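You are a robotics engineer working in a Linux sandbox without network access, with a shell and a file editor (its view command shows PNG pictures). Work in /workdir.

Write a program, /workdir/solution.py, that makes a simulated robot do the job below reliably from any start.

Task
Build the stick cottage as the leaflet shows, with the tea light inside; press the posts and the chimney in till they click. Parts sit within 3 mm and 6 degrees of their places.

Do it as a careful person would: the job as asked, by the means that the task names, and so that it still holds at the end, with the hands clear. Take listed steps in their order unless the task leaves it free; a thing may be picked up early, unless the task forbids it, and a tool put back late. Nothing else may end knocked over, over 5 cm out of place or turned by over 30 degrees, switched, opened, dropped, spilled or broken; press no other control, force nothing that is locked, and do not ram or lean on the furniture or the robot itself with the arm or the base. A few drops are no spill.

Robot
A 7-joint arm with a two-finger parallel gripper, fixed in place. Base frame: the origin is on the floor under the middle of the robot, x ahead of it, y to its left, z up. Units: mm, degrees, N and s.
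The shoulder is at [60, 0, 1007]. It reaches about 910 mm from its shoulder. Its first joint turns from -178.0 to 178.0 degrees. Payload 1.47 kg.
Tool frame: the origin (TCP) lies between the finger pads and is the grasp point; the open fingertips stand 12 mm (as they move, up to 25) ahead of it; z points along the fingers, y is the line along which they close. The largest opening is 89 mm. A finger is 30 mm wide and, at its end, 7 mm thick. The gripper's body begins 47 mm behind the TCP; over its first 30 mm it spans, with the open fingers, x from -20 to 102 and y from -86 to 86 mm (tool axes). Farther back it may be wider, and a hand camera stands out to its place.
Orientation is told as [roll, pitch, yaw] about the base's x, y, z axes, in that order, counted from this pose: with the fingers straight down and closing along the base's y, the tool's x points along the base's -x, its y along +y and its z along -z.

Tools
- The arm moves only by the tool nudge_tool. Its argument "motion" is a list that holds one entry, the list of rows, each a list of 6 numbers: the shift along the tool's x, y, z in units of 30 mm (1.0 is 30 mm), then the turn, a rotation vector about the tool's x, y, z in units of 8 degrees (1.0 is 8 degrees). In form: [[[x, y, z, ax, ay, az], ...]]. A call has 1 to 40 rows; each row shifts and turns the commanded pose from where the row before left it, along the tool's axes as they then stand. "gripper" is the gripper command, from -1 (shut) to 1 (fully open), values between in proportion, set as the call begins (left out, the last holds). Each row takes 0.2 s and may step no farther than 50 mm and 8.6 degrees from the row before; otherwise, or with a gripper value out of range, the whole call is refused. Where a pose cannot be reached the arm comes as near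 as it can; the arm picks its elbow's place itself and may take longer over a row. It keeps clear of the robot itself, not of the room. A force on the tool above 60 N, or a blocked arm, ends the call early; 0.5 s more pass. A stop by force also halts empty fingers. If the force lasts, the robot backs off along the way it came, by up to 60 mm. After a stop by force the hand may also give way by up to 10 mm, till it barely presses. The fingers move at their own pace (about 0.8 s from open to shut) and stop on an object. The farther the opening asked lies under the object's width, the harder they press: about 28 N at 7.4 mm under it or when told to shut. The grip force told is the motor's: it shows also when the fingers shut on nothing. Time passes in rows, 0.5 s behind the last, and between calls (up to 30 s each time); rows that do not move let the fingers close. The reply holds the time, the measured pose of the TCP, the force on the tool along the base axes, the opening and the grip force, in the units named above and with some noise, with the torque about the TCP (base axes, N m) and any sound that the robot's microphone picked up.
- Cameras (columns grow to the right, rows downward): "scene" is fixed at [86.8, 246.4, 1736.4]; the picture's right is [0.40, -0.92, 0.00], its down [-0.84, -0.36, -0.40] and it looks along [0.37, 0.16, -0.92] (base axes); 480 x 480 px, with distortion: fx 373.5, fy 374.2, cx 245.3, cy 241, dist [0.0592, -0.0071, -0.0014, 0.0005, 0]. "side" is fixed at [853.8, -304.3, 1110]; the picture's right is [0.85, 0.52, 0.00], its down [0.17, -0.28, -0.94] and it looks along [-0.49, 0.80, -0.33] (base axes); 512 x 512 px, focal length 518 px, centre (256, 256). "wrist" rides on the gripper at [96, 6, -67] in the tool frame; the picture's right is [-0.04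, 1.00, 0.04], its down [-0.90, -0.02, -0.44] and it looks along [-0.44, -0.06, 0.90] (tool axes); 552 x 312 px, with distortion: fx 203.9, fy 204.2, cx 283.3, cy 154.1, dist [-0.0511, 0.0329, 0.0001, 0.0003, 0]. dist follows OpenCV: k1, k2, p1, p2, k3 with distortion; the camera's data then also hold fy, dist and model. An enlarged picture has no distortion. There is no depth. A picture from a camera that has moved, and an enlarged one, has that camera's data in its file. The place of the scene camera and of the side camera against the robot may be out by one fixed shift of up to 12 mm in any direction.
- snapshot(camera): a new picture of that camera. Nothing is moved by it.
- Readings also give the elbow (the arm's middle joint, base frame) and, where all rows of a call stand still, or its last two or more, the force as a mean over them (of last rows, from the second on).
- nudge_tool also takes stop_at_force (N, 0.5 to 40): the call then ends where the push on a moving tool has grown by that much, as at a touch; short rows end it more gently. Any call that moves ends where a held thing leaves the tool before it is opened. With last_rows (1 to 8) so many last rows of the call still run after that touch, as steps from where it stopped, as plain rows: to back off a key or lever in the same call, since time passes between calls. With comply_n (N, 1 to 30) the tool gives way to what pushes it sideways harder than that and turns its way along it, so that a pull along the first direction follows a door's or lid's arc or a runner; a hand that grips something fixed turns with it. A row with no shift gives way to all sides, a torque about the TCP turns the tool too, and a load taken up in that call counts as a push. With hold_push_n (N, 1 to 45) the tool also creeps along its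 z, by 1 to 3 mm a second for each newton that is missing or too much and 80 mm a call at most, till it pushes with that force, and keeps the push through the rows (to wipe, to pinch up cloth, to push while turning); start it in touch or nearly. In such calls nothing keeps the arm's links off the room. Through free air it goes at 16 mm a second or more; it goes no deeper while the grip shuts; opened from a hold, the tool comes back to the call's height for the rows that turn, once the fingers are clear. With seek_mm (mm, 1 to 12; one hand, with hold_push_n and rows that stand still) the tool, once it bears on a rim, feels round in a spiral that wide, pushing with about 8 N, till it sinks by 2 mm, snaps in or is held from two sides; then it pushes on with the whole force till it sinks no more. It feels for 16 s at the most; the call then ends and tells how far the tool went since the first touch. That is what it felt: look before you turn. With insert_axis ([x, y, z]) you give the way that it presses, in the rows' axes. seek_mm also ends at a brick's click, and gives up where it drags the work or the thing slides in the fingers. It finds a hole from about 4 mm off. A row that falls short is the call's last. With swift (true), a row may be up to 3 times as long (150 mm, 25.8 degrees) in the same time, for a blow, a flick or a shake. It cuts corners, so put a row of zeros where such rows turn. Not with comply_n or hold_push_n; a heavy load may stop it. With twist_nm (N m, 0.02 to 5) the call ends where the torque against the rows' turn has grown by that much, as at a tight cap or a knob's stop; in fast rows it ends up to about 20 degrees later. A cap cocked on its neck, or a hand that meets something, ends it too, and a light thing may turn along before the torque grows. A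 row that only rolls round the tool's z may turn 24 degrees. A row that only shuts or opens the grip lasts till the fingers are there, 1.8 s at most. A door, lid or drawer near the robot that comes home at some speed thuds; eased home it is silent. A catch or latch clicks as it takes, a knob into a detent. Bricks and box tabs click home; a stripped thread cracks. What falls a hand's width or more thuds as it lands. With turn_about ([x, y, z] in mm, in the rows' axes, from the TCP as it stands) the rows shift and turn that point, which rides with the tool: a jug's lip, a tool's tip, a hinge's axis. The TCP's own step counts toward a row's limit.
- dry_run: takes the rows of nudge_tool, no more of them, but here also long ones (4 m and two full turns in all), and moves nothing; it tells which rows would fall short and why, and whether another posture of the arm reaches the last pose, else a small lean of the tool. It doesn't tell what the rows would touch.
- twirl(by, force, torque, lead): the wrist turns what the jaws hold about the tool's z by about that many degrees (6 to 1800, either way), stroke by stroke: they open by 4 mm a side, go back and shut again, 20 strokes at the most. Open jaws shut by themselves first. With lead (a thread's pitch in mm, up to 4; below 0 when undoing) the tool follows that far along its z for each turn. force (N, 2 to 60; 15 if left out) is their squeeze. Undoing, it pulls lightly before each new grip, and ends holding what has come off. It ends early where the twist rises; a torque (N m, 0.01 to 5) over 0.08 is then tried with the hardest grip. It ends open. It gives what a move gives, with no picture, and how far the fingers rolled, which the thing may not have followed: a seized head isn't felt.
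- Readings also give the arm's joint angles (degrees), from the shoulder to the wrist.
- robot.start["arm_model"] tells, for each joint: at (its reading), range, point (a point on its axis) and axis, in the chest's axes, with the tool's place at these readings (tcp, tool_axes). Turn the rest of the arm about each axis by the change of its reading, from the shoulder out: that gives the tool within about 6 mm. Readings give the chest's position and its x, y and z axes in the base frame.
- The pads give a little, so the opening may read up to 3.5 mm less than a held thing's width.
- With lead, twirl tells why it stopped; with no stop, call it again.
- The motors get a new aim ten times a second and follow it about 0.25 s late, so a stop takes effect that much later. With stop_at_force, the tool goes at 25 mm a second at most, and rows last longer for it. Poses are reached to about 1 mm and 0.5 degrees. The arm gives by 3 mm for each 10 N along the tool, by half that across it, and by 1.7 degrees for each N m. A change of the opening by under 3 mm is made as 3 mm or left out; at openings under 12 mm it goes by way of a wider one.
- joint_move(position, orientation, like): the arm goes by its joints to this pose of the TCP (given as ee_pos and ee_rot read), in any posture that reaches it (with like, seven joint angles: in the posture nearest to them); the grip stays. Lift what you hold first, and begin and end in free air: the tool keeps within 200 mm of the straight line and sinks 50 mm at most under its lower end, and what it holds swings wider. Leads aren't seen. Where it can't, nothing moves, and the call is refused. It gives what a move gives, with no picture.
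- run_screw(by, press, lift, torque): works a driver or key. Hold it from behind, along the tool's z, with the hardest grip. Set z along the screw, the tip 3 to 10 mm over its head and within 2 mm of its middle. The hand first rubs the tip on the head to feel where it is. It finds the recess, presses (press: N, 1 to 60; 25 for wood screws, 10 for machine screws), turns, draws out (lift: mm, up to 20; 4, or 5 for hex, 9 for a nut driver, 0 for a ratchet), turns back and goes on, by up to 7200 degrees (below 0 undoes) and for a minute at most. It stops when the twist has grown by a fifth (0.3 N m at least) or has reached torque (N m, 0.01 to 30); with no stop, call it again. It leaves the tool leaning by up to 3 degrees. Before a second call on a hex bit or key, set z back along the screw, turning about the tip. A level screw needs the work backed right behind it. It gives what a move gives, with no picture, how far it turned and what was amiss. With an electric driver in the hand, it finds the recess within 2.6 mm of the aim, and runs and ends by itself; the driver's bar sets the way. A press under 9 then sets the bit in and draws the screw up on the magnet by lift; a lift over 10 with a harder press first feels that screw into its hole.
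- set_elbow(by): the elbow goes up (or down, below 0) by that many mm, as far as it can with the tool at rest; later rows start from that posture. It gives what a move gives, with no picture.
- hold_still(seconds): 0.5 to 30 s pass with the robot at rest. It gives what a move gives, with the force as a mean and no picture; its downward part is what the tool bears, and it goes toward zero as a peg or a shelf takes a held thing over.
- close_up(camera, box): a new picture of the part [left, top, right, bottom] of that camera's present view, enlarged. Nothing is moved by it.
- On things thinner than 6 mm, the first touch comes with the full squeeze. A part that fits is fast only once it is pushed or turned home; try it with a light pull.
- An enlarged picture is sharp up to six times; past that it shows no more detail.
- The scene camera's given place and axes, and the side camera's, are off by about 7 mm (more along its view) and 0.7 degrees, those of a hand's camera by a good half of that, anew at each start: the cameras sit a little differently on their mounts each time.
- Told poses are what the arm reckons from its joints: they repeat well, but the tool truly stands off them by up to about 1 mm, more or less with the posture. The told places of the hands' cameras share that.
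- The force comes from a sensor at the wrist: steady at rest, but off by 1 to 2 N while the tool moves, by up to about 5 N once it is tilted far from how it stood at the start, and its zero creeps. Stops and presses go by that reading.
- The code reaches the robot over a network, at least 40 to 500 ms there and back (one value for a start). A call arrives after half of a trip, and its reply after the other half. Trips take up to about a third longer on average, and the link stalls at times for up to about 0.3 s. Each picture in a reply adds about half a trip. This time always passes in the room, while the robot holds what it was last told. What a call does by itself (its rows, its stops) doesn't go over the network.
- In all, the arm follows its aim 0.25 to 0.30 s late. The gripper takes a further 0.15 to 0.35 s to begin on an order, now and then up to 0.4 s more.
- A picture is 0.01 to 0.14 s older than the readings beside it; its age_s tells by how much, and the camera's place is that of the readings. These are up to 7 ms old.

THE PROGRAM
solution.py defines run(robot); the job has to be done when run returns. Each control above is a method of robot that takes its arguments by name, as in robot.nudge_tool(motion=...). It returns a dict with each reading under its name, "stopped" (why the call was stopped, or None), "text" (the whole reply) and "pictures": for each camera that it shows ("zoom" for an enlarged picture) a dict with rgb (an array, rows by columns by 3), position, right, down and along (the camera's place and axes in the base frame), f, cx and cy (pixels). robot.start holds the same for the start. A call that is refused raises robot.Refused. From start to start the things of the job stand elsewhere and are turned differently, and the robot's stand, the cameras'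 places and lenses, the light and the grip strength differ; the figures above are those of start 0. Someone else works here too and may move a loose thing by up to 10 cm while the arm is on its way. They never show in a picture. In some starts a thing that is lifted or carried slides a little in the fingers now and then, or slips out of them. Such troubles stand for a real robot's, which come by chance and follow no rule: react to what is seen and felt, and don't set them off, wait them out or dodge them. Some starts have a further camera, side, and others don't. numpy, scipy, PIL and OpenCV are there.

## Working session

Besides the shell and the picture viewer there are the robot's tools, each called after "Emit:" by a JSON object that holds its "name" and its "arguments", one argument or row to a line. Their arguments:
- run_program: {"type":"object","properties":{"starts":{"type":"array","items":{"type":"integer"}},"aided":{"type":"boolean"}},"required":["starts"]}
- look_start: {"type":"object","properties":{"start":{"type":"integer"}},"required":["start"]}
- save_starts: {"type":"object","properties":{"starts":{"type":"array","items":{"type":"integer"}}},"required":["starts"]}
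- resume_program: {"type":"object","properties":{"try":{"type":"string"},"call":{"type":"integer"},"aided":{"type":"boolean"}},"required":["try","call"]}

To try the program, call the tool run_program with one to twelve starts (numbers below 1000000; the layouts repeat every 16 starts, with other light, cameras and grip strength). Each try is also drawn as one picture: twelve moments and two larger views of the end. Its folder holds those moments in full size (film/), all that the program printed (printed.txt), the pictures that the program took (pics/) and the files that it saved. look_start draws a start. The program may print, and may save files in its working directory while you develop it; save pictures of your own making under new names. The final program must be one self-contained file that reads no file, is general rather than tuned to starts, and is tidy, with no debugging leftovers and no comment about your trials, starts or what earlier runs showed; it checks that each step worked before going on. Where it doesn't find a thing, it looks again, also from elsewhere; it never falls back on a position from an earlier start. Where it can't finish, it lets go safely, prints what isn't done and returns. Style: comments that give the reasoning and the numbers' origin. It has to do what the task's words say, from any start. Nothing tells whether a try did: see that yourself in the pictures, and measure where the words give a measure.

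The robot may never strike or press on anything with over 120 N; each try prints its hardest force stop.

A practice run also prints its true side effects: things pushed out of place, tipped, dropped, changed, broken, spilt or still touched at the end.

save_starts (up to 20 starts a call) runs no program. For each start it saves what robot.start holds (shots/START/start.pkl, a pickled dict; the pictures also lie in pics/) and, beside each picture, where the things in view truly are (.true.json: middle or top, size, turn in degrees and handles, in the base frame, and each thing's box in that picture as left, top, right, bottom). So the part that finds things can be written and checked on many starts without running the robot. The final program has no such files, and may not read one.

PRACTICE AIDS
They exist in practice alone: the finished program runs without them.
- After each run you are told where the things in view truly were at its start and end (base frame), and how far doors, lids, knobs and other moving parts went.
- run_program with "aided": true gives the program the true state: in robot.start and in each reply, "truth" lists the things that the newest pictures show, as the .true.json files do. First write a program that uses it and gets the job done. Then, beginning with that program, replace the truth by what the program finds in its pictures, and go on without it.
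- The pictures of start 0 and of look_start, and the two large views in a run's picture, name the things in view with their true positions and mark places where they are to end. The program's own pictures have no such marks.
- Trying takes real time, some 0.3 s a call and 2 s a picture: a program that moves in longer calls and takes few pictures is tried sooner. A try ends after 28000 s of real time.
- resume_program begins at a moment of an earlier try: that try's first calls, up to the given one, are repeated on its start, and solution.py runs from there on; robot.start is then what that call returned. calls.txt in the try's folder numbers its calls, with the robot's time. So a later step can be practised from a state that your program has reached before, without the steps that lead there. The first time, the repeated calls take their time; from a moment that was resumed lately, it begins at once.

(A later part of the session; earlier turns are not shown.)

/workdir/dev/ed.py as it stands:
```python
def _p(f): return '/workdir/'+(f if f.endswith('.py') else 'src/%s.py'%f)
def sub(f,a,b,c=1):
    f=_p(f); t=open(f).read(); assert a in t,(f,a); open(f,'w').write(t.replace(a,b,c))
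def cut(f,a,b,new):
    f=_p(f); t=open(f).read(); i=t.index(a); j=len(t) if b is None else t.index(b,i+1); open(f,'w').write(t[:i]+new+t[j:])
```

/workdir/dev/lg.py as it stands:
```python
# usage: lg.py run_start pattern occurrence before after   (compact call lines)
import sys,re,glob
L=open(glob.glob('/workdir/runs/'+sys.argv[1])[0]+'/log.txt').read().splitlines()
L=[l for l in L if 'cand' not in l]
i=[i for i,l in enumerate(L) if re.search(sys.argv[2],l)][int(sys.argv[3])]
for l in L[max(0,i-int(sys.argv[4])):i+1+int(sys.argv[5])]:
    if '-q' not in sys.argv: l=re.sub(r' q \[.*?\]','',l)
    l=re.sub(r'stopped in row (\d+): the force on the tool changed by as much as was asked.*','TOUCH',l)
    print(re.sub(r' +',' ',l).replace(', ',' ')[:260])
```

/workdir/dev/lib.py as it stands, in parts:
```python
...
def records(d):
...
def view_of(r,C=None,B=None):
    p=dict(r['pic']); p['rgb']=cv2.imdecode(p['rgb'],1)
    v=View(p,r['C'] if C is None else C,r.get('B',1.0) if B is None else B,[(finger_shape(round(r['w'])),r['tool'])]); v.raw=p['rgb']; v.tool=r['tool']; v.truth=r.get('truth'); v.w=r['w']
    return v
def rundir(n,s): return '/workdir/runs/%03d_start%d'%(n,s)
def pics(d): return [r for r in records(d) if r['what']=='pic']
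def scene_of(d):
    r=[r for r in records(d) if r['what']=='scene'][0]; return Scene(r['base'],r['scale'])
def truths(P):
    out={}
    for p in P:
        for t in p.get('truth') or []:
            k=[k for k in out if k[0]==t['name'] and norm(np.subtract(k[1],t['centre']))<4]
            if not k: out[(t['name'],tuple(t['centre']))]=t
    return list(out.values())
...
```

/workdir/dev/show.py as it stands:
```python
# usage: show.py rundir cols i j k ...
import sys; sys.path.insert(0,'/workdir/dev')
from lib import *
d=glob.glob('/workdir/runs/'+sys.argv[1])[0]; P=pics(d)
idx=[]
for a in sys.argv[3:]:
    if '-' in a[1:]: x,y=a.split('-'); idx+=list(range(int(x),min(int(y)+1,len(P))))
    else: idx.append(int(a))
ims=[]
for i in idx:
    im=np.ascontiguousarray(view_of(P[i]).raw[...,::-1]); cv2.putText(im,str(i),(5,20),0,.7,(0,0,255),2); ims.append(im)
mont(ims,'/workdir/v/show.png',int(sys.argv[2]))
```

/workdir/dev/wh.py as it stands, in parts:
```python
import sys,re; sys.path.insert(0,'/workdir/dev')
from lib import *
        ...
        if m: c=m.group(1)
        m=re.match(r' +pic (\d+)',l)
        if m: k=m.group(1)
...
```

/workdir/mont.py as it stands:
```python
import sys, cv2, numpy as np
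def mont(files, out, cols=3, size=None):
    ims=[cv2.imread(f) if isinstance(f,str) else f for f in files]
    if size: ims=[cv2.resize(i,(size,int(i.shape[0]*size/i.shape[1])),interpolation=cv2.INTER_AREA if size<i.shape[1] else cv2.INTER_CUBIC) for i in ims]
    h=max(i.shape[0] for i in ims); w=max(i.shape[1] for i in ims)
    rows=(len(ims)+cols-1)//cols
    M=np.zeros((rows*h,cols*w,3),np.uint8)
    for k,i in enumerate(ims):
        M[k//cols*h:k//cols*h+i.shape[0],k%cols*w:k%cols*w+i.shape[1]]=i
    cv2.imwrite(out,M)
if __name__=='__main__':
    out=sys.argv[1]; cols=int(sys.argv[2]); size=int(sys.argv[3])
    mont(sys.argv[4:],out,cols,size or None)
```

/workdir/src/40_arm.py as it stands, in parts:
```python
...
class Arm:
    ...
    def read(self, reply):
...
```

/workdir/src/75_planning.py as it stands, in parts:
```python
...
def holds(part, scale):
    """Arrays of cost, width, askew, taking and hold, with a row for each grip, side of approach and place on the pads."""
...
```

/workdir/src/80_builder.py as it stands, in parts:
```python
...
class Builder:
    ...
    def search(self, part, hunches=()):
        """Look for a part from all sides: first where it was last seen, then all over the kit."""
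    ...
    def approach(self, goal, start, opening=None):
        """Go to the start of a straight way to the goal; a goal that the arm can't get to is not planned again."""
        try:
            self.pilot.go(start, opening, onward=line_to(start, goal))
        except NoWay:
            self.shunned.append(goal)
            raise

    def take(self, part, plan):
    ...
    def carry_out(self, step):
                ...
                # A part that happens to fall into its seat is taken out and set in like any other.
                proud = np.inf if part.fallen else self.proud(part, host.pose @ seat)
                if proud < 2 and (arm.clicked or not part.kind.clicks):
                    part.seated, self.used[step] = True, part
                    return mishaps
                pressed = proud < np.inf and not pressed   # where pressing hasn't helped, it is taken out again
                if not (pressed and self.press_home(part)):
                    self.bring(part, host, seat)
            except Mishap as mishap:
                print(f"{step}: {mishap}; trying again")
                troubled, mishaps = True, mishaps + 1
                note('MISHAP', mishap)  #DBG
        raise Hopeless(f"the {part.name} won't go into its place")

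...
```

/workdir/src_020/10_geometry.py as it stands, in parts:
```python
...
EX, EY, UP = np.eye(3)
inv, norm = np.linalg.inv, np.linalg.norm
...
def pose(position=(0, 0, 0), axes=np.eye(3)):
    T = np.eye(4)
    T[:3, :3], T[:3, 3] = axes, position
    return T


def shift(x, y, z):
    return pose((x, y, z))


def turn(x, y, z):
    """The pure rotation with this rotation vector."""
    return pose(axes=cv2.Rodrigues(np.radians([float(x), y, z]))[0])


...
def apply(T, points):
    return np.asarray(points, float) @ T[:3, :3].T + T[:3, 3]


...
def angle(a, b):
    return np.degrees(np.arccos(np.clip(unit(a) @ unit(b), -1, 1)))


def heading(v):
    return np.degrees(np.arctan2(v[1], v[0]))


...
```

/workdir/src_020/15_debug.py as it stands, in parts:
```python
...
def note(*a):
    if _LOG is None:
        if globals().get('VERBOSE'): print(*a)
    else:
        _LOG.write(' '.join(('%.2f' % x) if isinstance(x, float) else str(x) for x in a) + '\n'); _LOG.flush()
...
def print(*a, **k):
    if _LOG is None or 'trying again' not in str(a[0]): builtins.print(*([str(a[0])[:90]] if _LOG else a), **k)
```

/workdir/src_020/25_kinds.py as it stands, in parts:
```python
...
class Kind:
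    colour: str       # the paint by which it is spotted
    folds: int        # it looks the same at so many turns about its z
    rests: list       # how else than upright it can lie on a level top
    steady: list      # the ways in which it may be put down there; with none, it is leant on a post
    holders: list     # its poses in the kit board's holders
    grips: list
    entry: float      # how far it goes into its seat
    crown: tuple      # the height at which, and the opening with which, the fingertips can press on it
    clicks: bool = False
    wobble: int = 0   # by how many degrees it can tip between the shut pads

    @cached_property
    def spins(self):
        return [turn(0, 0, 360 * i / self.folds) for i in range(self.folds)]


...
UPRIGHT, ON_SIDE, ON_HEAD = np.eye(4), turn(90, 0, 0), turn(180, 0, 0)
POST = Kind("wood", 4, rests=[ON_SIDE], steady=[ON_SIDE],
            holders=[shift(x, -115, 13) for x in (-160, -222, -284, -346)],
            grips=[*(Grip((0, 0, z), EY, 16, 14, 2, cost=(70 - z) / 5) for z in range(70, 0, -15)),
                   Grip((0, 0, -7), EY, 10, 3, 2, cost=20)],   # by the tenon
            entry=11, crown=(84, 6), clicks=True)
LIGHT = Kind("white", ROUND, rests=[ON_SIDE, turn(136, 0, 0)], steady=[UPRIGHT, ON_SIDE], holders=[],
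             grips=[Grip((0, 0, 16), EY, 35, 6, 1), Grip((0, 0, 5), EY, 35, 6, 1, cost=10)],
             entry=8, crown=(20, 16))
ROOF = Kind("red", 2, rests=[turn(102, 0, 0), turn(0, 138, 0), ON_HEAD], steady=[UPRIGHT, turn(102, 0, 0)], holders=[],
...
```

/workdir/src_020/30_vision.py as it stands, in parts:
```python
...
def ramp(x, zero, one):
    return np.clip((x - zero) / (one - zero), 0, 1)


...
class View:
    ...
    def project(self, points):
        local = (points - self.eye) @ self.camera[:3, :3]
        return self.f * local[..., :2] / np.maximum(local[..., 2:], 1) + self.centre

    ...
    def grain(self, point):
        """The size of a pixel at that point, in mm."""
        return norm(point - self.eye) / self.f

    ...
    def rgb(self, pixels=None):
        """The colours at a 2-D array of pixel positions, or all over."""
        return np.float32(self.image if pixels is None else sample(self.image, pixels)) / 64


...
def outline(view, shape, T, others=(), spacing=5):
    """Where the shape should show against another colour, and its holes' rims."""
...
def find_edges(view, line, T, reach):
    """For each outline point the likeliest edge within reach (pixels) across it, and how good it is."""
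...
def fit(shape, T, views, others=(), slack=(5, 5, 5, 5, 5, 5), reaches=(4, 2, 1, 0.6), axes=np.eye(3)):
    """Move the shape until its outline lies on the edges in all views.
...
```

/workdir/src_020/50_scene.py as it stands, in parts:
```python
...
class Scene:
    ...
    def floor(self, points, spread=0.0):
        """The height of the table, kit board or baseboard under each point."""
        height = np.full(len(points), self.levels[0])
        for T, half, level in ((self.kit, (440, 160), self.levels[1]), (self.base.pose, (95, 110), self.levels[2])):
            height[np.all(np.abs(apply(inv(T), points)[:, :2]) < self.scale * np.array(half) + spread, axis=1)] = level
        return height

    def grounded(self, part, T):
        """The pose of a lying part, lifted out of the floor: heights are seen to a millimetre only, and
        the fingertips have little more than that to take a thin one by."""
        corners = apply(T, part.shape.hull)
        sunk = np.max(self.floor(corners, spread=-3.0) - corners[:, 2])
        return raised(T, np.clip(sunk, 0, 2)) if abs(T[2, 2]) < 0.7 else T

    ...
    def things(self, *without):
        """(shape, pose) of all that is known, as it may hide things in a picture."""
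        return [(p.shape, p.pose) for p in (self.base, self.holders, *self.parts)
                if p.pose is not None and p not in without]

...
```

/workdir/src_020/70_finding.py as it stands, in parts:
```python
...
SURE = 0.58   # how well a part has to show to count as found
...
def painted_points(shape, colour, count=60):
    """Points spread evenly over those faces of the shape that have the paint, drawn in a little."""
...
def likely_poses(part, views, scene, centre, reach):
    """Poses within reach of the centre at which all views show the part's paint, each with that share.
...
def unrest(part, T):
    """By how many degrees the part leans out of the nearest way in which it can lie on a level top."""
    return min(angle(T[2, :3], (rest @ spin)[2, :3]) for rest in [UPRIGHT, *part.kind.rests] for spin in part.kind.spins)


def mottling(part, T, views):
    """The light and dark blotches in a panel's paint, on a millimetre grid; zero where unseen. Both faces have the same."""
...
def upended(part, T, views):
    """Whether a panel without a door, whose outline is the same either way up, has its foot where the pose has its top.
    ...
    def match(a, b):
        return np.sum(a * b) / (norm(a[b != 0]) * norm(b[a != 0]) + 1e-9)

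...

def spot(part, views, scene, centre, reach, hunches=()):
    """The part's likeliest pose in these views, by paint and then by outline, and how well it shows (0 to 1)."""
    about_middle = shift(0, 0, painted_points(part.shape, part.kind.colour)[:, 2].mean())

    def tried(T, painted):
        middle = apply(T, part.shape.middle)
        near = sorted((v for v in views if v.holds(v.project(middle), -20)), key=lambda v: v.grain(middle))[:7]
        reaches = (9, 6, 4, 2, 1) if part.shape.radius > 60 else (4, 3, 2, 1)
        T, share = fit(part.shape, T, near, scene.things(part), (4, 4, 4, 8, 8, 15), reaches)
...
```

```bash
cd /workdir && python3 dev/lg.py 021_start324 "^ +.319 " 0 44 8 | grep -v "shown\|evid" | cut -c1-190; python3 dev/lg.py 021_start322 "^ +.877 " 0 8 6 -q | grep -v "shown\|evid"
```

```text
 .283 t340/482 [440.4 602.2 853.9] [0.1 15.5 -129.8] F [0. 0.5 0.1] w 15.20 
 pic 123
hold [ 0. 0.01 0. -0.06 -0. 0.02]
 .285 t343/486 [442.0 601.2 841.3] [-0.2 15.1 -129.9] F [0.3 0.6 0.3] w 15.20 
 pic 124
host [-0.25 0.1 -0.01 -0. 0. -0.02] 0.71
 .287 t344/489 [440.5 601.8 836.4] [0.0 15.6 -129.3] F [0.2 0.6 0.3] w 15.20 
 .288 t345/490 [440.8 601.7 835.4] [-0.2 15.1 -129.9] F [0. 0.6 0.1] w 15.20 
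 .289 t347/494 [441.4 602.1 822.8] [0.0 15.6 -129.8] F [0.1 0.7 1. ] w 15.20 TOUCH
lowered [0.73 0.58 0.17]
 .290 t349/497 [441.5 602.2 822.8] [0.0 15.5 -129.8] F [-0.3 -0.3 3.4] w 15.20 
 .291 t350/501 [441.5 602.2 822.8] [0.0 15.7 -129.8] F [-0.2 -1.1 6.4] w 15.20 
 .292 t351/504 [441.5 602.2 822.7] [0.0 16.0 -129.8] F [-0.4 -0.8 9.9] w 15.20 
 .293 t352/507 [441.8 602.5 822.6] [0.0 16.0 -129.8] F [-0.7 -0.5 12.5] w 15.20 
 .294 t354/510 [441.7 602.5 822.6] [0.0 16.2 -129.8] F [-1. -2. 16.8] w 15.20 
 .295 t355/513 [441.8 602.5 822.6] [-0.1 16.2 -129.8] F [-0.8 -1. 19.2] w 15.20 
 .296 t356/516 [441.9 602.6 822.3] [-0.1 15.6 -129.8] F [ 0.2 0.4 22.5] w 14.80 
 .297 t357/519 [440.5 600.9 811.6] [-0.1 15.2 -129.8] F [ 1.4 2.5 15.2] w 14.80 
 .298 t359/522 [440.2 600.6 811.6] [-0.1 14.9 -129.8] F [0.2 0. 0.8] w 14.80 
 .299 t361/525 [440.2 600.6 811.6] [-0.1 14.9 -129.8] F [0.2 0.3 0.4] w 25.20 
 pic 125
 .301 t362/527 [440.2 600.5 865.8] [-0.1 14.9 -129.8] F [0.1 0.6 0.3] w 25.20 
 pic 126
confirm [-0.04 0. -0.71 0.01 -0.02 0.5 ] 0.70
sits [-0.05 -0. -0.71] 0.50
 .304 t365/529 [442.0 603.3 874.7] [-0.4 1.9 -129.3] F [-0. 0.1 0.5] w 25.20 
 .305 t366/531 [442.0 603.3 874.7] [-0.4 1.9 -129.3] F [0. 0.1 0.4] w 6.40 
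 .306 t368/532 [442.9 603.6 861.7] [0.0 1.0 -129.3] F [0.1 0.3 0.5] w 6.40 
 .307 t369/533 [442.4 603.3 860.9] [0.0 1.1 -129.3] F [0.1 0.3 0.5] w 6.40 
 .308 t371/535 [442.2 603.2 858.7] [-0.2 0.9 -129.3] F [0.3 0.1 2.6] w 6.80 TOUCH
 .309 t372/538 [441.9 603.9 859.9] [0.1 0.8 -129.3] F [0.1 0.6 6.4] w 6.00 
 .310 t373/540 [442.4 603.3 859.3] [-0.3 1.3 -129.4] F [0.5 0.3 9.6] w 6.00 
 .311 t374/542 [442.8 603.5 859.2] [-0.3 1.0 -129.4] F [ 0.2 0. 12.5] w 6.40 
 .312 t376/545 [442.8 603.3 859.1] [-0.3 1.3 -129.4] F [ 0.3 -0.6 17. ] w 6.80 
 .313 t377/547 [442.9 603.3 859.0] [-0.2 1.1 -129.0] F [ 0.9 1. 19.4] w 6.80 
 .314 t379/551 [442.7 603.9 859.7] [-0.1 0.9 -129.3] F [-0.6 -0.6 24.3] w 0.00 
 .315 t380/554 [442.7 603.7 859.7] [-0.5 1.3 -129.3] F [-0.6 -0.4 27.9] w 0.00 
 .316 t381/557 [442.6 603.8 859.7] [-0.1 1.4 -129.3] F [ 0.2 1.4 30.6] w 0.00 
 .317 t382/559 [442.8 603.8 859.6] [-0.5 1.0 -129.3] F [-1. -0.6 35.2] w 0.00 
 .318 t384/562 [442.7 603.9 859.6] [-0.2 1.1 -129.4] F [-0.8 -1.1 38.3] w 0.00 
 .319 t385/566 [443.6 604.5 860.1] [-0.2 1.3 -129.4] F [-0.9 -0.7 41.8] w 0.00 stopped in row 3: the arm was blocked; the commanded pose is now the measured one {'stops so far': 1}
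MISHAP stopped in row 3: the arm was blocked; the commanded pose is now the measured one
 .320 t387/568 [442.6 604.4 883.6] [-0.2 2.3 -129.4] F [0. 0.2 0.5] w 6.00 stopped in row 3: the held thing left the tool; the commanded pose is now the measured one {'stops so far': 1}
MISHAP stopped in row 3: the held thing left the tool; the commanded pose is now the measured one
 .321 t388/570 [442.4 604.1 938.6] [-0.4 4.7 -129.4] F [0. 0.1 0.7] w 6.00 {'stops so far': 1}
sits [-0.05 -0. -0.71] 0.50
PLAN post True 3.00 slant 15.00 14.98 askew 0.00 short 0 w 15.03
 .325 t392/572 [440.4 601.4 876.7] [0.0 14.9 -129.4] F [0. 0.2 0.6] w 32.80 {'stops so far': 1}
 pic 127
 .868 t1416/1609 [-160.4 544.1 920.8] [30.1 12.7 -90.3] F [1.4 0.2 0.6] w 88.80 q [80 50 67 83 -71 99 65] 
 pic 297
 pic 298
 pic 299
 pic 300
searched chimney 0.86 [-79.23 541.03 750.84]
PLAN chimney True 41.15 slant 40.54 45.07 askew 0.00 short 0 w 17.95
 .875 t1422/1617 [-160.1 544.6 920.6] [30.2 12.6 -90.3] F [1.4 0.2 0.3] w 88.80 q [101 33 29 85 -47 81 57] {'out of reach approached as far as the arm can': 'row 1'}
 .877 t1427/1620 [-114.0 544.7 920.8] [11.8 37.0 -168.0] F [ 2.1 0.3 -0.2] w 35.60 q [106 44 23 67 -43 100 122] stopped in row 14: the arm was blocked (arm near the robot's body); the commanded pose is now the measured one {'stops so far': 1}
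MISHAP stopped in row 14: the arm was blocked (arm near the robot's body); the commanded pose is now the measured one
PLAN chimney True 41.15 slant 40.54 45.07 askew 0.00 short 0 w 17.95
 .880 t1430/1623 [-113.8 544.7 920.7] [11.8 37.0 -168.0] F [1.7 0.2 0. ] w 35.60 q [106 44 23 67 -43 100 122] {'out of reach approached as far as the arm can': 'row 1' 'stops so far': 1}
 .882 t1432/1624 [-113.7 544.7 921.3] [11.6 37.2 -168.6] F [ 1.8 0.2 -0.1] w 35.60 q [106 44 23 66 -43 101 123] stopped in row 3: the arm was blocked (arm near the robot's body); the commanded pose is now the measured one {'stops so far': 2}
MISHAP stopped in row 3: the arm was blocked (arm near the robot's body); the commanded pose is now the measured one
PLAN chimney True 41.15 slant 40.54 45.07 askew 0.00 short 0 w 17.95
```

```bash
cd /workdir && export OMP_NUM_THREADS=1 OPENBLAS_NUM_THREADS=1 && grep -n "heard" runs/021_start324/log.txt | sed 's/\[.*\] *\(stopped\|{\)/ \1/' | cut -c1-150; grep -E "^(lowered|sits)" runs/021_start324/log.txt | tr '\n' ';'; echo; python3 - <<'E'
import glob,re,sys
import numpy as np
F={}
for d in sorted(glob.glob('runs/0[12]*')):
    try: L=open(d+'/log.txt').read().splitlines()
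    except: continue
    prev=0
    for l in L:
        if l.startswith('STEP'): st=l[5:]
        m=re.search(r'F \[(.*?)\]',l)
        if m:
            f=float(m.group(1).split()[2])
            if 'snap' in l: F.setdefault(st,[]).append(max(prev,f))
            prev=f
for k,v in F.items(): print(k,len(v),np.percentile(v,[0,10,50,90,100]))
sys.path.insert(0,'dev')
from lib import *
P=pics(rundir(21,324))
for k in (120,121,123,126):
    print(k,[ {a:b for a,b in t.items() if a not in('box','name')} for t in P[k]['truth'] if 'post' in t['name']][:1])
E
python3 dev/show.py 021_start324 2 121 123 125 126
```

```text
263:      .179 t218/319  {'heard': 'thud'}
797:      .603 t732/1117  stopped in row 3: the held thing left the tool; the commanded pose is now the measured one {'heard': 'thud', 'stops so far':
lowered [ 0.28 -0.26  0.94];lowered [0.73 0.58 0.17];sits [-0.05 -0.   -0.71] 0.50;sits [-0.05 -0.   -0.71] 0.50;lowered [ 0.96  0.3  -0.81];sits [ 0.97 -0.77  0.2 ] 0.91;sits [ 0.97 -0.77  0.2 ] 0.91;lowered [0.69 0.48 0.43];sits [0.36 0.06 0.52] 0.15;sits [0.36 0.06 0.52] 0.15;lowered [-0.15  0.51  0.61];sits [-0.43  0.64 -0.17] 0.26;sits [-0.43  0.64 -0.17] 0.26;lowered [0.63 0.98 0.05];sits [-0.17  0.49 -0.23] 0.97;sits [-0.17  0.49 -0.23] 0.97;lowered [ 0.25 -0.23 -0.06];sits [ 1.57  0.29 -0.31] 1.70;sits [ 1.57  0.29 -0.31] 1.70;lowered [ 0.35  0.32 -0.19];sits [ 0.77  0.43 -0.1 ] 0.71;sits [ 0.77  0.43 -0.1 ] 0.71;
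post 243 [-0.2  7.7 14.2 22.4 27.8]
chimney 48 [-0.6   7.48 14.75 29.88 41.3 ]
120 [{'centre': [239.0, 506.0, 785.0], 'size': [15.0, 15.0, 98.0], 'yaw': -129.0, 'tilt': 180, 'foot_top_z': [736.0, 834.0]}]
121 [{'centre': [239.0, 506.0, 785.0], 'size': [15.0, 15.0, 98.0], 'yaw': -129.0, 'tilt': 180, 'foot_top_z': [736.0, 834.0]}]
123 [{'centre': [443.0, 604.0, 819.0], 'size': [15.0, 15.0, 98.0], 'yaw': -130.0, 'tilt': 180, 'foot_top_z': [770.0, 868.0]}]
126 [{'centre': [444.0, 604.0, 788.0], 'size': [15.0, 15.0, 98.0], 'yaw': -130.0, 'tilt': 180, 'foot_top_z': [739.0, 836.0]}]
```

View /workdir/v/show.png

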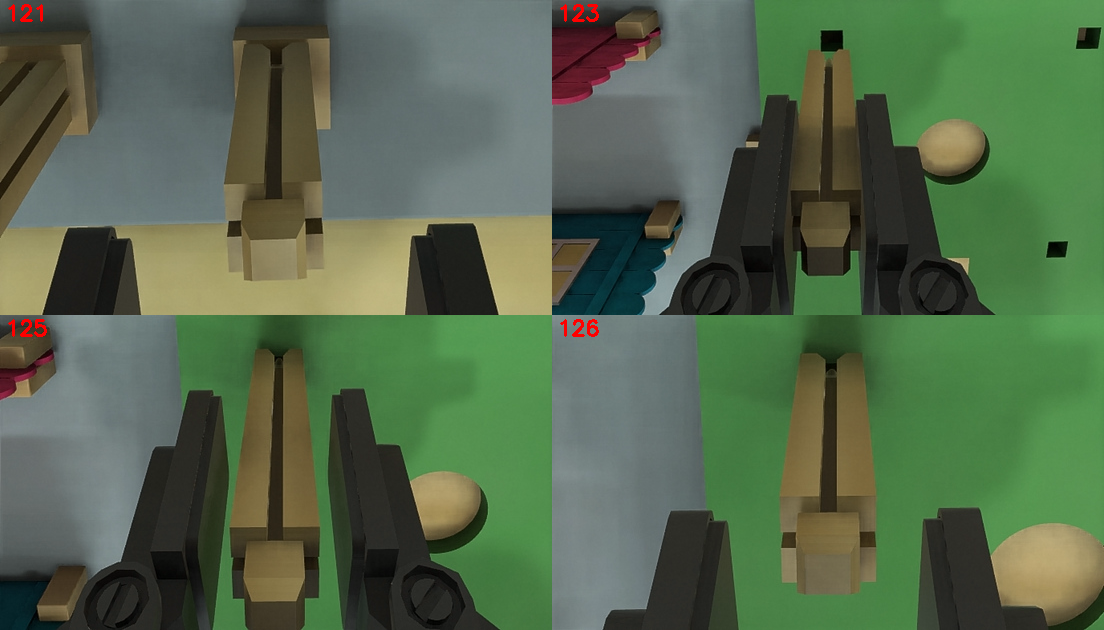

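```bash
cd /workdir && grep -B9 "searched post 0.76" runs/021_start324/log.txt | grep -v pic | sed 's/  */ /g'; grep -E "^(confirm|SLID|hold)" runs/021_start324/log.txt | sed -n 5,16p | sed 's/  */ /g'; python3 - <<'E'
import glob,re,math
out=[]
for d in sorted(glob.glob('runs/01[89]*')+glob.glob('runs/02*')):
    try: L=open(d+'/log.txt').read().splitlines()
    except: continue
    for i,l in enumerate(L):
        m=re.match(r'searched (post|chimney|tea light|fence) ([\d.]+)',l)
        if m and float(m.group(2))>.58:
            a,b=[float(x.split()[-1]) for x in L[i-2:i]]; out.append((m.group(1),round(a-b,2),a))
for k in ('post','chimney','tea light','fence'): print(k,sorted((x[1],x[2]) for x in out if x[0]==k))
E
```

```text
 cand post [-56. 101. 54.] 3 0.70 0.06
 cand post [-149. -62. 145.] 76 0.70 0.03
 cand post [-151. -64. 7.] 94 0.76 0.34
 cand post [-151. -62. 7.] 86 0.75 0.36
 cand post [-152. -47. 7.] 99 0.70 0.76
 cand post [-152. -48. 12.] 99 0.70 0.34
 cand post [-152. -48. 12.] 100 0.70 0.75
 cand post [-152. -48. 12.] 100 0.70 0.77
 cand post [-152. -53. 13.] 80 0.70 0.83
searched post 0.76 [270.34 546.27 745.23]
--
 cand post [-56. 101. 54.] 3 0.70 0.06
 cand post [-147. -101. 161.] 1 0.70 0.06
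 cand post [-150. -105. 49.] 0 0.67 0.85
 cand post [-151. -105. 51.] 0 0.67 0.85
 cand post [-151. -105. 51.] 0 0.67 0.85
 cand post [-151. -105. 51.] 0 0.67 0.85
 cand post [-151. -105. 46.] 180 0.67 0.86
searched post 0.76 [237.85 505.77 782.14]
confirm [ 0.17 -0.89 -0.2 0.29 -0.18 -0.02] 0.65
confirm [-0.37 -0.5 -0.06 0.17 -0.02 -0.22] 0.63
SLID [ 5.5 -0.05 -1.5 -0.23 -0. -0.04]
confirm [-0.08 0.03 0.5 -0.08 -0.12 0.27] 0.77
confirm [ 0.57 0.02 -0.06 -0.02 0.09 0.16] 0.66
confirm [-0.14 -0.19 -0.05 -0.03 0.01 0.1 ] 0.67
confirm [-0.28 0.19 0.04 0.04 -0.07 0.9 ] 0.66
confirm [ 0.27 0.1 -0.02 -0.1 0.06 0.17] 0.64
hold [ 0. 0.01 0. -0.06 -0. 0.02]
confirm [-0.04 0. -0.71 0.01 -0.02 0.5 ] 0.70
confirm [-0.02 0.31 0.13 0.03 -0.02 0.25] 0.72
confirm [ 0.13 0.2 0.09 -0.02 0.02 0.07] 0.71
post [(-0.09, 0.84), (-0.07, 0.75), (-0.06, 0.77), (-0.04, 0.77), (-0.03, 0.71), (-0.01, 0.78), (-0.01, 0.85), (0.03, 0.67), (0.04, 0.72), (0.04, 0.83), (0.04, 0.86), (0.05, 0.81), (0.05, 0.85), (0.06, 0.85), (0.06, 0.86), (0.07, 0.77), (0.07, 0.82), (0.07, 0.83), (0.07, 0.89), (0.07, 0.92), (0.08, 0.78), (0.08, 0.87), (0.09, 0.77), (0.09, 0.8), (0.09, 0.81), (0.09, 0.85), (0.09, 0.86), (0.09, 0.87), (0.09, 0.88), (0.09, 0.91), (0.1, 0.88), (0.1, 0.89), (0.1, 0.9), (0.1, 0.91), (0.1, 0.91), (0.1, 0.96), (0.11, 0.8), (0.11, 0.88), (0.11, 0.89), (0.11, 0.92), (0.11, 0.94), (0.15, 0.89)]
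chimney [(0.2, 0.71), (0.26, 0.65), (0.31, 0.79), (0.32, 0.77), (0.32, 0.83), (0.34, 0.8), (0.35, 0.79), (0.38, 0.82), (0.38, 0.87), (0.39, 0.82), (0.39, 0.84), (0.4, 0.8), (0.4, 0.84), (0.42, 0.87), (0.44, 0.87)]
tea light [(-0.01, 0.66), (-0.01, 0.69), (0.03, 0.71), (0.03, 0.75), (0.04, 0.81), (0.07, 0.57), (0.07, 0.78), (0.13, 0.65), (0.16, 0.68), (0.21, 0.78), (0.25, 0.84)]
fence [(0.15, 0.65), (0.2, 0.62), (0.21, 0.59), (0.21, 0.73), (0.23, 0.65), (0.24, 0.59), (0.25, 0.73), (0.26, 0.71), (0.27, 0.62), (0.28, 0.67), (0.29, 0.6), (0.29, 0.62), (0.29, 0.64), (0.3, 0.71), (0.31, 0.69), (0.31, 0.69), (0.31, 0.7), (0.31, 0.73), (0.35, 0.68)]
```

```bash
cd /workdir && export OMP_NUM_THREADS=1 OPENBLAS_NUM_THREADS=1 && cat > dev/flip.py <<'E'
import sys,re; sys.path.insert(0,'/workdir/dev')
from lib import *
def ends(part,T,V,others):
    g=n=0
    for v in V:
        line=outline(v,part.shape,T,others,spacing=3); gr=v.grain(apply(T,part.shape.middle))
        if len(line.points)<5: continue
        f,q=find_edges(v,line,T,max(2.5,.6/gr)); e=np.abs(line.points[:,2]-42)>38
        if part.kind is LIGHT: e=line.points[:,2]>20.5
        g+=np.minimum(2*q,1)[e].sum(); n+=e.sum()
    return g/(n+10),n
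name=sys.argv[1]; z=42 if name=='post' else 10
for d in sorted(sum((glob.glob('/workdir/runs/%s*'%a) for a in sys.argv[2:]),[])):
    try: L=open(d+'/log.txt').read().splitlines()
    except: continue
    if not any(l.startswith('searched '+name) for l in L): continue
    R=records(d); P=[r for r in R if r['what']=='pic']; at=[]
    for l in L:
        m=re.match(r' +pic (\d+)',l)
        if m: k=int(m.group(1))
        m=re.match(r'searched %s ([\d.]+)'%name,l)
        if m and float(m.group(1))>.58: at.append(k+1)
    out=[]
    for k in at:
        r=[r for r in R if r['what']=='plan' and r['at']==k]
        if not r: continue
        r=r[0]; sc=scene_of(d); sc.base.pose=r['base']
        for p,T in zip(sc.parts,r['poses']): p.pose=T
        part=sc.parts[r['index']]; o=sc.things(part); m=part.middle; s=''
        far=[view_of(p) for p in P[k-16:k]]; far=sorted((v for v in far if v.holds(v.project(m),-20)),key=lambda v:v.grain(m))[:7]
        close=[v for v in map(view_of,P[k:k+2]) if norm(v.eye-m)<230]
        for V in (far,close):
            if not V: continue
            A=shift(0,0,z*sc.scale); res=[]
            for Q in (UPRIGHT,ON_HEAD):
                T,sh=fit(part.shape,part.pose@A@Q@inv(A),V,o,(2,2,2,2,2,4),(2,1,.6)); res.append((sh,*ends(part,T,V,o)))
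            s+=' %+.2f(%.2f/%.2f)'%(res[0][0]-res[1][0],res[0][1],res[1][1])
        out.append('@%d%s'%(k,s))
    print(d[15:].replace('_start',':'),' | '.join(out),flush=True)
E
(timeout 560 python3 dev/flip.py post 018 019 > /tmp/a.txt 2>&1 &) ; timeout 560 python3 dev/flip.py post 020 021; sleep 3; cat /tmp/a.txt; timeout 200 python3 dev/flip.py 'tea light' 018 019 021
```

```text
20:304 @85 +0.08(0.90/0.39) +0.11(0.87/0.20)
20:310 @79 +0.06(0.88/0.58) +0.11(0.74/0.47)
20:311 @97 +0.07(0.87/0.57) +0.07(0.88/0.67)
20:312 @79 +0.07(0.88/0.46) +0.11(0.88/0.37)
20:313 @97 +0.07(0.85/0.43) +0.13(0.38/0.65) | @133 +0.03(0.66/0.35) +0.02(0.45/0.34)
21:320 @95 -0.01(0.23/0.40) | @111 +0.07(0.77/0.41) | @127 -0.04(0.36/0.67)
21:321 @79 +0.06(0.86/0.31) +0.12(0.87/0.19) | @97 +0.04(0.75/0.44) +0.14(0.87/0.27)
21:322 @79 +0.06(0.78/0.45) +0.14(0.74/0.48) | @97 +0.05(0.86/0.53) +0.09(0.86/0.25)
21:323 
21:324 @79 -0.02(0.51/0.75) -0.08(0.29/0.79) | @97 -0.00(0.17/0.51) -0.10(0.02/0.48) | @121 -0.07(0.30/0.82) -0.12(0.19/0.69)
21:325 @79 +0.06(0.88/0.46) +0.13(0.90/0.56) | @97 +0.10(0.91/0.50)
18:207 @79 +0.03(0.86/0.52) +0.15(0.81/0.50)
18:208 @95 +0.08(0.78/0.52) +0.06(0.68/0.38) | @113 +0.08(0.73/0.39) +0.11(0.85/0.51)
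18:209 @79 +0.02(0.68/0.41) +0.06(0.38/0.71) | @113 +0.05(0.86/0.45) +0.10(0.87/0.46)
18:211 @95 +0.08(0.86/0.52) +0.09(0.89/0.52) | @113 +0.07(0.90/0.46) +0.10(0.88/0.52)
19:300 @95 +0.07(0.87/0.45) +0.09(0.87/0.62) | @113 +0.07(0.86/0.46) +0.12(0.78/0.65) | @149 +0.05(0.88/0.47) +0.14(0.84/0.32)
19:301 @95 +0.06(0.85/0.55) +0.11(0.87/0.38) | @113 +0.04(0.88/0.59) +0.13(0.88/0.40)
19:302 @95 +0.03(0.82/0.45) +0.05(0.83/0.45) | @113 +0.07(0.76/0.47) +0.10(0.88/0.34)
19:303 @95 +0.05(0.84/0.38) +0.06(0.72/0.02) | @113 +0.11(0.89/0.42) | @129 +0.10(0.86/0.42) +0.10(0.80/0.48)
18:207 @121 +0.17(0.74/0.03) +0.06(0.89/0.00)
18:208 
18:209 @161 +0.04(0.88/0.00) +0.06(0.92/0.00)
18:211 @161 +0.11(0.75/0.03) +0.04(0.75/0.00)
19:300 @179 +0.05(0.84/0.00) +0.05(0.91/0.00)
19:301 @155 -0.01(0.88/0.00) +0.11(0.93/0.00)
19:302 @155 +0.08(0.78/0.12) +0.07(0.82/0.03) | @185 +0.19(0.78/0.03) +0.05(0.55/0.01)
19:303 @177 -0.02(0.84/0.00) +0.04(0.91/0.00) | @195 +0.06(0.89/0.00) +0.10(0.84/0.00)
21:321 @141 +0.00(0.82/0.00) +0.02(0.83/0.00)
21:322 @147 +0.17(0.00/0.02) +0.16(0.00/0.00)
```

```bash
cd /workdir && export OMP_NUM_THREADS=1 OPENBLAS_NUM_THREADS=1 && diff -rq src src_020; grep -c "ends_shown" src/70_finding.py; python3 - <<'E'
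import sys; sys.path.insert(0,'dev')
from ed import *
sub('25_kinds','''    wobble: int = 0   # by how many degrees it can tip between the shut pads
''','''    wobble: int = 0   # by how many degrees it can tip between the shut pads
    body: tuple = ()  # the span of z over which it looks the same end for end, if that is most of it
''')
sub('25_kinds','entry=11, crown=(84, 6), clicks=True)','entry=11, crown=(84, 6), clicks=True, body=(4, 80))')
sub('25_kinds','entry=8, crown=(20, 16))','entry=8, crown=(20, 16), body=(-1, 21))')
cut('70_finding','def spot(part',None,'''def ends_shown(shape, T, views, others, body):
    """The share of the outline beyond that span of z that has an edge in the views."""
    shown = []
    for view in views:
        line = outline(view, shape, T, others, spacing=3)
        if len(line.points) > 5:
            quality = find_edges(view, line, T, max(2.5, 0.6 / view.grain(apply(T, shape.middle))))[1]
            shown.extend(np.minimum(2 * quality, 1)[(line.points[:, 2] < body[0]) | (line.points[:, 2] > body[1])])
    return sum(shown) / (len(shown) + 10)


def spot(part, views, scene, centre, reach, hunches=()):
    """The part's likeliest pose in these views, by paint and then by outline, and how well it shows (0 to 1)."""
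    shape, others, body = part.shape, scene.things(part), np.array(part.kind.body) * scene.scale
    pivot = shift(0, 0, np.mean(body if len(body) else painted_points(shape, part.kind.colour)[:, 2]))

    def nearest_views(T):
        middle = apply(T, shape.middle)
        return sorted((v for v in views if v.holds(v.project(middle), -20)), key=lambda v: v.grain(middle))[:7]

    def tried(T, painted):
        reaches = (9, 6, 4, 2, 1) if shape.radius > 60 else (4, 3, 2, 1)
        T, share = fit(shape, T, nearest_views(T), others, (4, 4, 4, 8, 8, 15), reaches)
        note('   cand', part.name, apply(inv(scene.kit) @ T, shape.middle).round(), round(angle(T[:3, 2], UP)), painted, share)  #DBG
        corners = apply(T, shape.hull)
        sunk = np.max(np.minimum(scene.floor(corners, spread=-3.0), scene.levels[1]) - corners[:, 2])
        return T, painted, np.sqrt(painted * share) - 0.05 * ramp(unrest(part, T), 10, 40) - 0.2 * ramp(sunk, 2.5, 6)

    found = []
    for T, painted in [(T, 0.7) for T in hunches] + likely_poses(part, views, scene, centre, reach):
        found.append(tried(T, painted))
        if found[-1][2] > 0.68:   # wrong poses stay under 0.6
            break
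    if not found:
        return None, 0.0
    # A poor fit may be off by a stick's width. And the paint hardly tells how a post is turned about its length,
    # or which end of a part is which.
    jumps = [pose(way * shape.radius / 6) for way in (EX, -EX, EY, -EY, UP, -UP)] if found[-1][2] <= 0.68 else []
    for changes in (jumps, jumps, [turn(0, 0, 30), turn(0, 0, 60)] if part.kind is POST else [], [UPRIGHT, ON_HEAD]):
        T, painted, _ = max(found, key=lambda f: f[2])
        found += [tried(T @ pivot @ Q @ inv(pivot), painted) for Q in changes]
    T, painted, quality = max(found, key=lambda f: f[2] + 0.03 * f[0][2, 2])   # in doubt, the right way up
    other_way = T @ pivot @ ON_HEAD @ inv(pivot)
    if len(body):
        other_way = tried(other_way, painted)[0]
        this, that = (ends_shown(shape, P, nearest_views(T), others, body) for P in (T, other_way))
        note('   ends', float(this), float(that))  #DBG
        T = other_way if that > this + 0.05 else T
    if part.kind.colour in ("pink", "teal"):
        T = other_way if upended(part, T, views) else T
        if part.blotches is None and quality >= SURE:
            part.blotches = mottling(part, T, views)
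    return scene.grounded(part, T), quality


''')
sub('80_builder','''        except NoWay:
            self.shunned.append(goal)
            raise
''','''        except Mishap as mishap:
            if "left the tool" not in str(mishap):
                self.shunned.append(goal)
            raise
''')
E
cat > dev/leaf.py <<'E'
import sys; sys.path.insert(0,'/workdir/dev')
from lib import *
IM=[]
for d in sorted(glob.glob('/workdir/runs/02[01]_*'))[:18]:
    try: R=records(d)
    except Exception: continue
    P=[r for r in R if r['what']=='pic']; sc=scene_of(d); k=[r for r in R if r['what']=='scene'][0]['at']
    x,y=np.meshgrid(np.arange(-280,280.),np.arange(320,140,-1.)); G=apply(sc.kit,np.dstack([x,y,0*x-9*sc.scale]))
    v=view_of(P[0],P[k]['C'],P[k]['B']); im=np.ascontiguousarray(np.uint8(np.clip(v.rgb(v.project(G)),0,255))[...,::-1]); cv2.putText(im,d[-3:],(3,175),0,.5,(0,0,255),1); cv2.line(im,(0,135),(30,135),(0,0,255)); IM.append(cv2.resize(im,None,fx=.7,fy=.7,interpolation=cv2.INTER_AREA))
    t=[t for t in truths(P[:k+30]) if t['name']=='leaflet']
    if t: t=t[0]; print(d[-3:],apply(inv(sc.kit),t['centre']).round(),t['size'],round((t['yaw']-heading(sc.kit[:3,0])+90)%180-90),t['tilt'])
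mont(IM,'/workdir/v/show.png',3)
E
python3 dev/leaf.py
```

```text
Files src/40_arm.py and src_020/40_arm.py differ
Files src/75_planning.py and src_020/75_planning.py differ
Files src/80_builder.py and src_020/80_builder.py differ
0
304 [ 60. 314. 121.] [410.0, 188.0, 259.0] 6 0
305 [-100.  312.  121.] [409.0, 188.0, 259.0] 0 0
306 [ 42. 329. 128.] [432.0, 198.0, 273.0] 1 0
307 [-37. 324. 116.] [393.0, 180.0, 248.0] 12 0
308 [-78. 295. 127.] [429.0, 197.0, 271.0] 3 0
309 [-22. 320. 122.] [415.0, 190.0, 262.0] -5 0
310 [-10. 287. 125.] [421.0, 193.0, 266.0] 1 0
311 [-25. 317. 133.] [447.0, 205.0, 282.0] -1 0
312 [ 39. 295. 115.] [393.0, 180.0, 248.0] 0 0
313 [ -4. 320. 123.] [416.0, 191.0, 263.0] 2 0
315 [-46. 314. 118.] [399.0, 183.0, 252.0] -4 0
320 [ 60. 314. 120.] [410.0, 188.0, 259.0] 6 0
321 [-101.  312.  121.] [409.0, 188.0, 259.0] 0 0
322 [ 43. 330. 128.] [432.0, 198.0, 273.0] 1 0
323 [-37. 324. 116.] [393.0, 180.0, 248.0] 12 0
324 [-76. 296. 128.] [429.0, 197.0, 271.0] 3 0
325 [-21. 320. 122.] [415.0, 190.0, 262.0] -5 0
```

View /workdir/v/show.png

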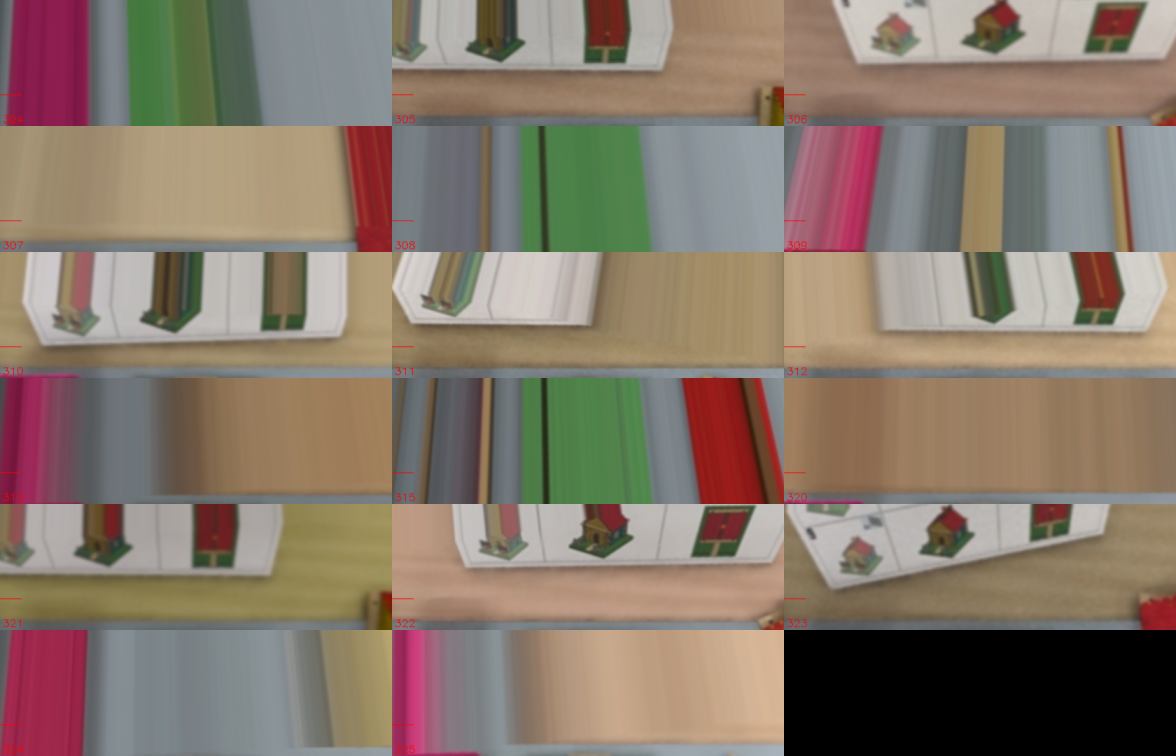

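```bash
cd /workdir && ls && wc -l src/*.py && ls dev runs && cat build.py
```

```text
build.py
dev
mont.py
pics
plan.py
runs
shots
solution.py
src
src_011
src_014
src_017
src_019
src_020
st
start0
tr.py
v
   155 src/10_geometry.py
    34 src/15_debug.py
   132 src/20_models.py
    69 src/25_kinds.py
   258 src/30_vision.py
   251 src/40_arm.py
   258 src/50_scene.py
   124 src/60_setup.py
   210 src/70_finding.py
   270 src/75_planning.py
   351 src/80_builder.py
    44 src/90_run.py
  2156 total
dev:
base0.py
cal.py
cal0.pkl
cases.py
design.py
det.py
dims.py
dims2.py
drop.py
e1.py
e2.py
e3.py
e4.py
e5.py
ed.py
fe.py
flip.py
hostt.py
hues.py
hv.py
inhand.py
leaf.py
lg.py
lib.py
mc.py
near.py
ovh.py
plans.py
recase.py
rect.py
refind.py
sh.py
show.py
slide.py
slips.py
sm.py
tex.py
tex2.py
way.py
wh.py

runs:
014_start0
014_start1
014_start11
014_start13
014_start14
014_start15
014_start2
014_start3
014_start4
014_start6
014_start7
014_start9
015_start100
015_start101
015_start102
015_start104
015_start105
015_start107
015_start108
015_start109
015_start98
015_start99
016_start101
016_start102
016_start104
016_start109
016_start98
016_start99
017_start200
017_start201
017_start202
017_start203
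017_start204
017_start205
017_start206
017_start207
017_start208
017_start209
017_start210
017_start211
018_start207
018_start208
018_start209
018_start211
019_start300
019_start301
019_start302
019_start303
020_start304
020_start305
020_start306
020_start307
020_start308
020_start309
020_start310
020_start311
020_start312
020_start313
020_start315
021_start320
021_start321
021_start322
021_start323
021_start324
021_start325
import glob,sys,re
final='final' in sys.argv
extra=[a for a in sys.argv[1:] if a.endswith('.py') and a[0]!='+']
out=''
for f in sorted(glob.glob('/workdir/src/*.py')):
    if final and 'debug' in f: continue
    if extra and f.split('/')[-1].startswith('9'): continue
    t=open(f).read()
    if final: t=''.join(l for l in t.splitlines(True) if not l.rstrip().endswith('#DBG'))
    out+=t
for e in extra+[a[1:] for a in sys.argv[1:] if a[0]=='+']: out+=open(e).read()
compile(out,'solution.py','exec')
open('/workdir/solution.py','w').write(out.rstrip()+'\n')
print(len(out.splitlines()),'lines')
```

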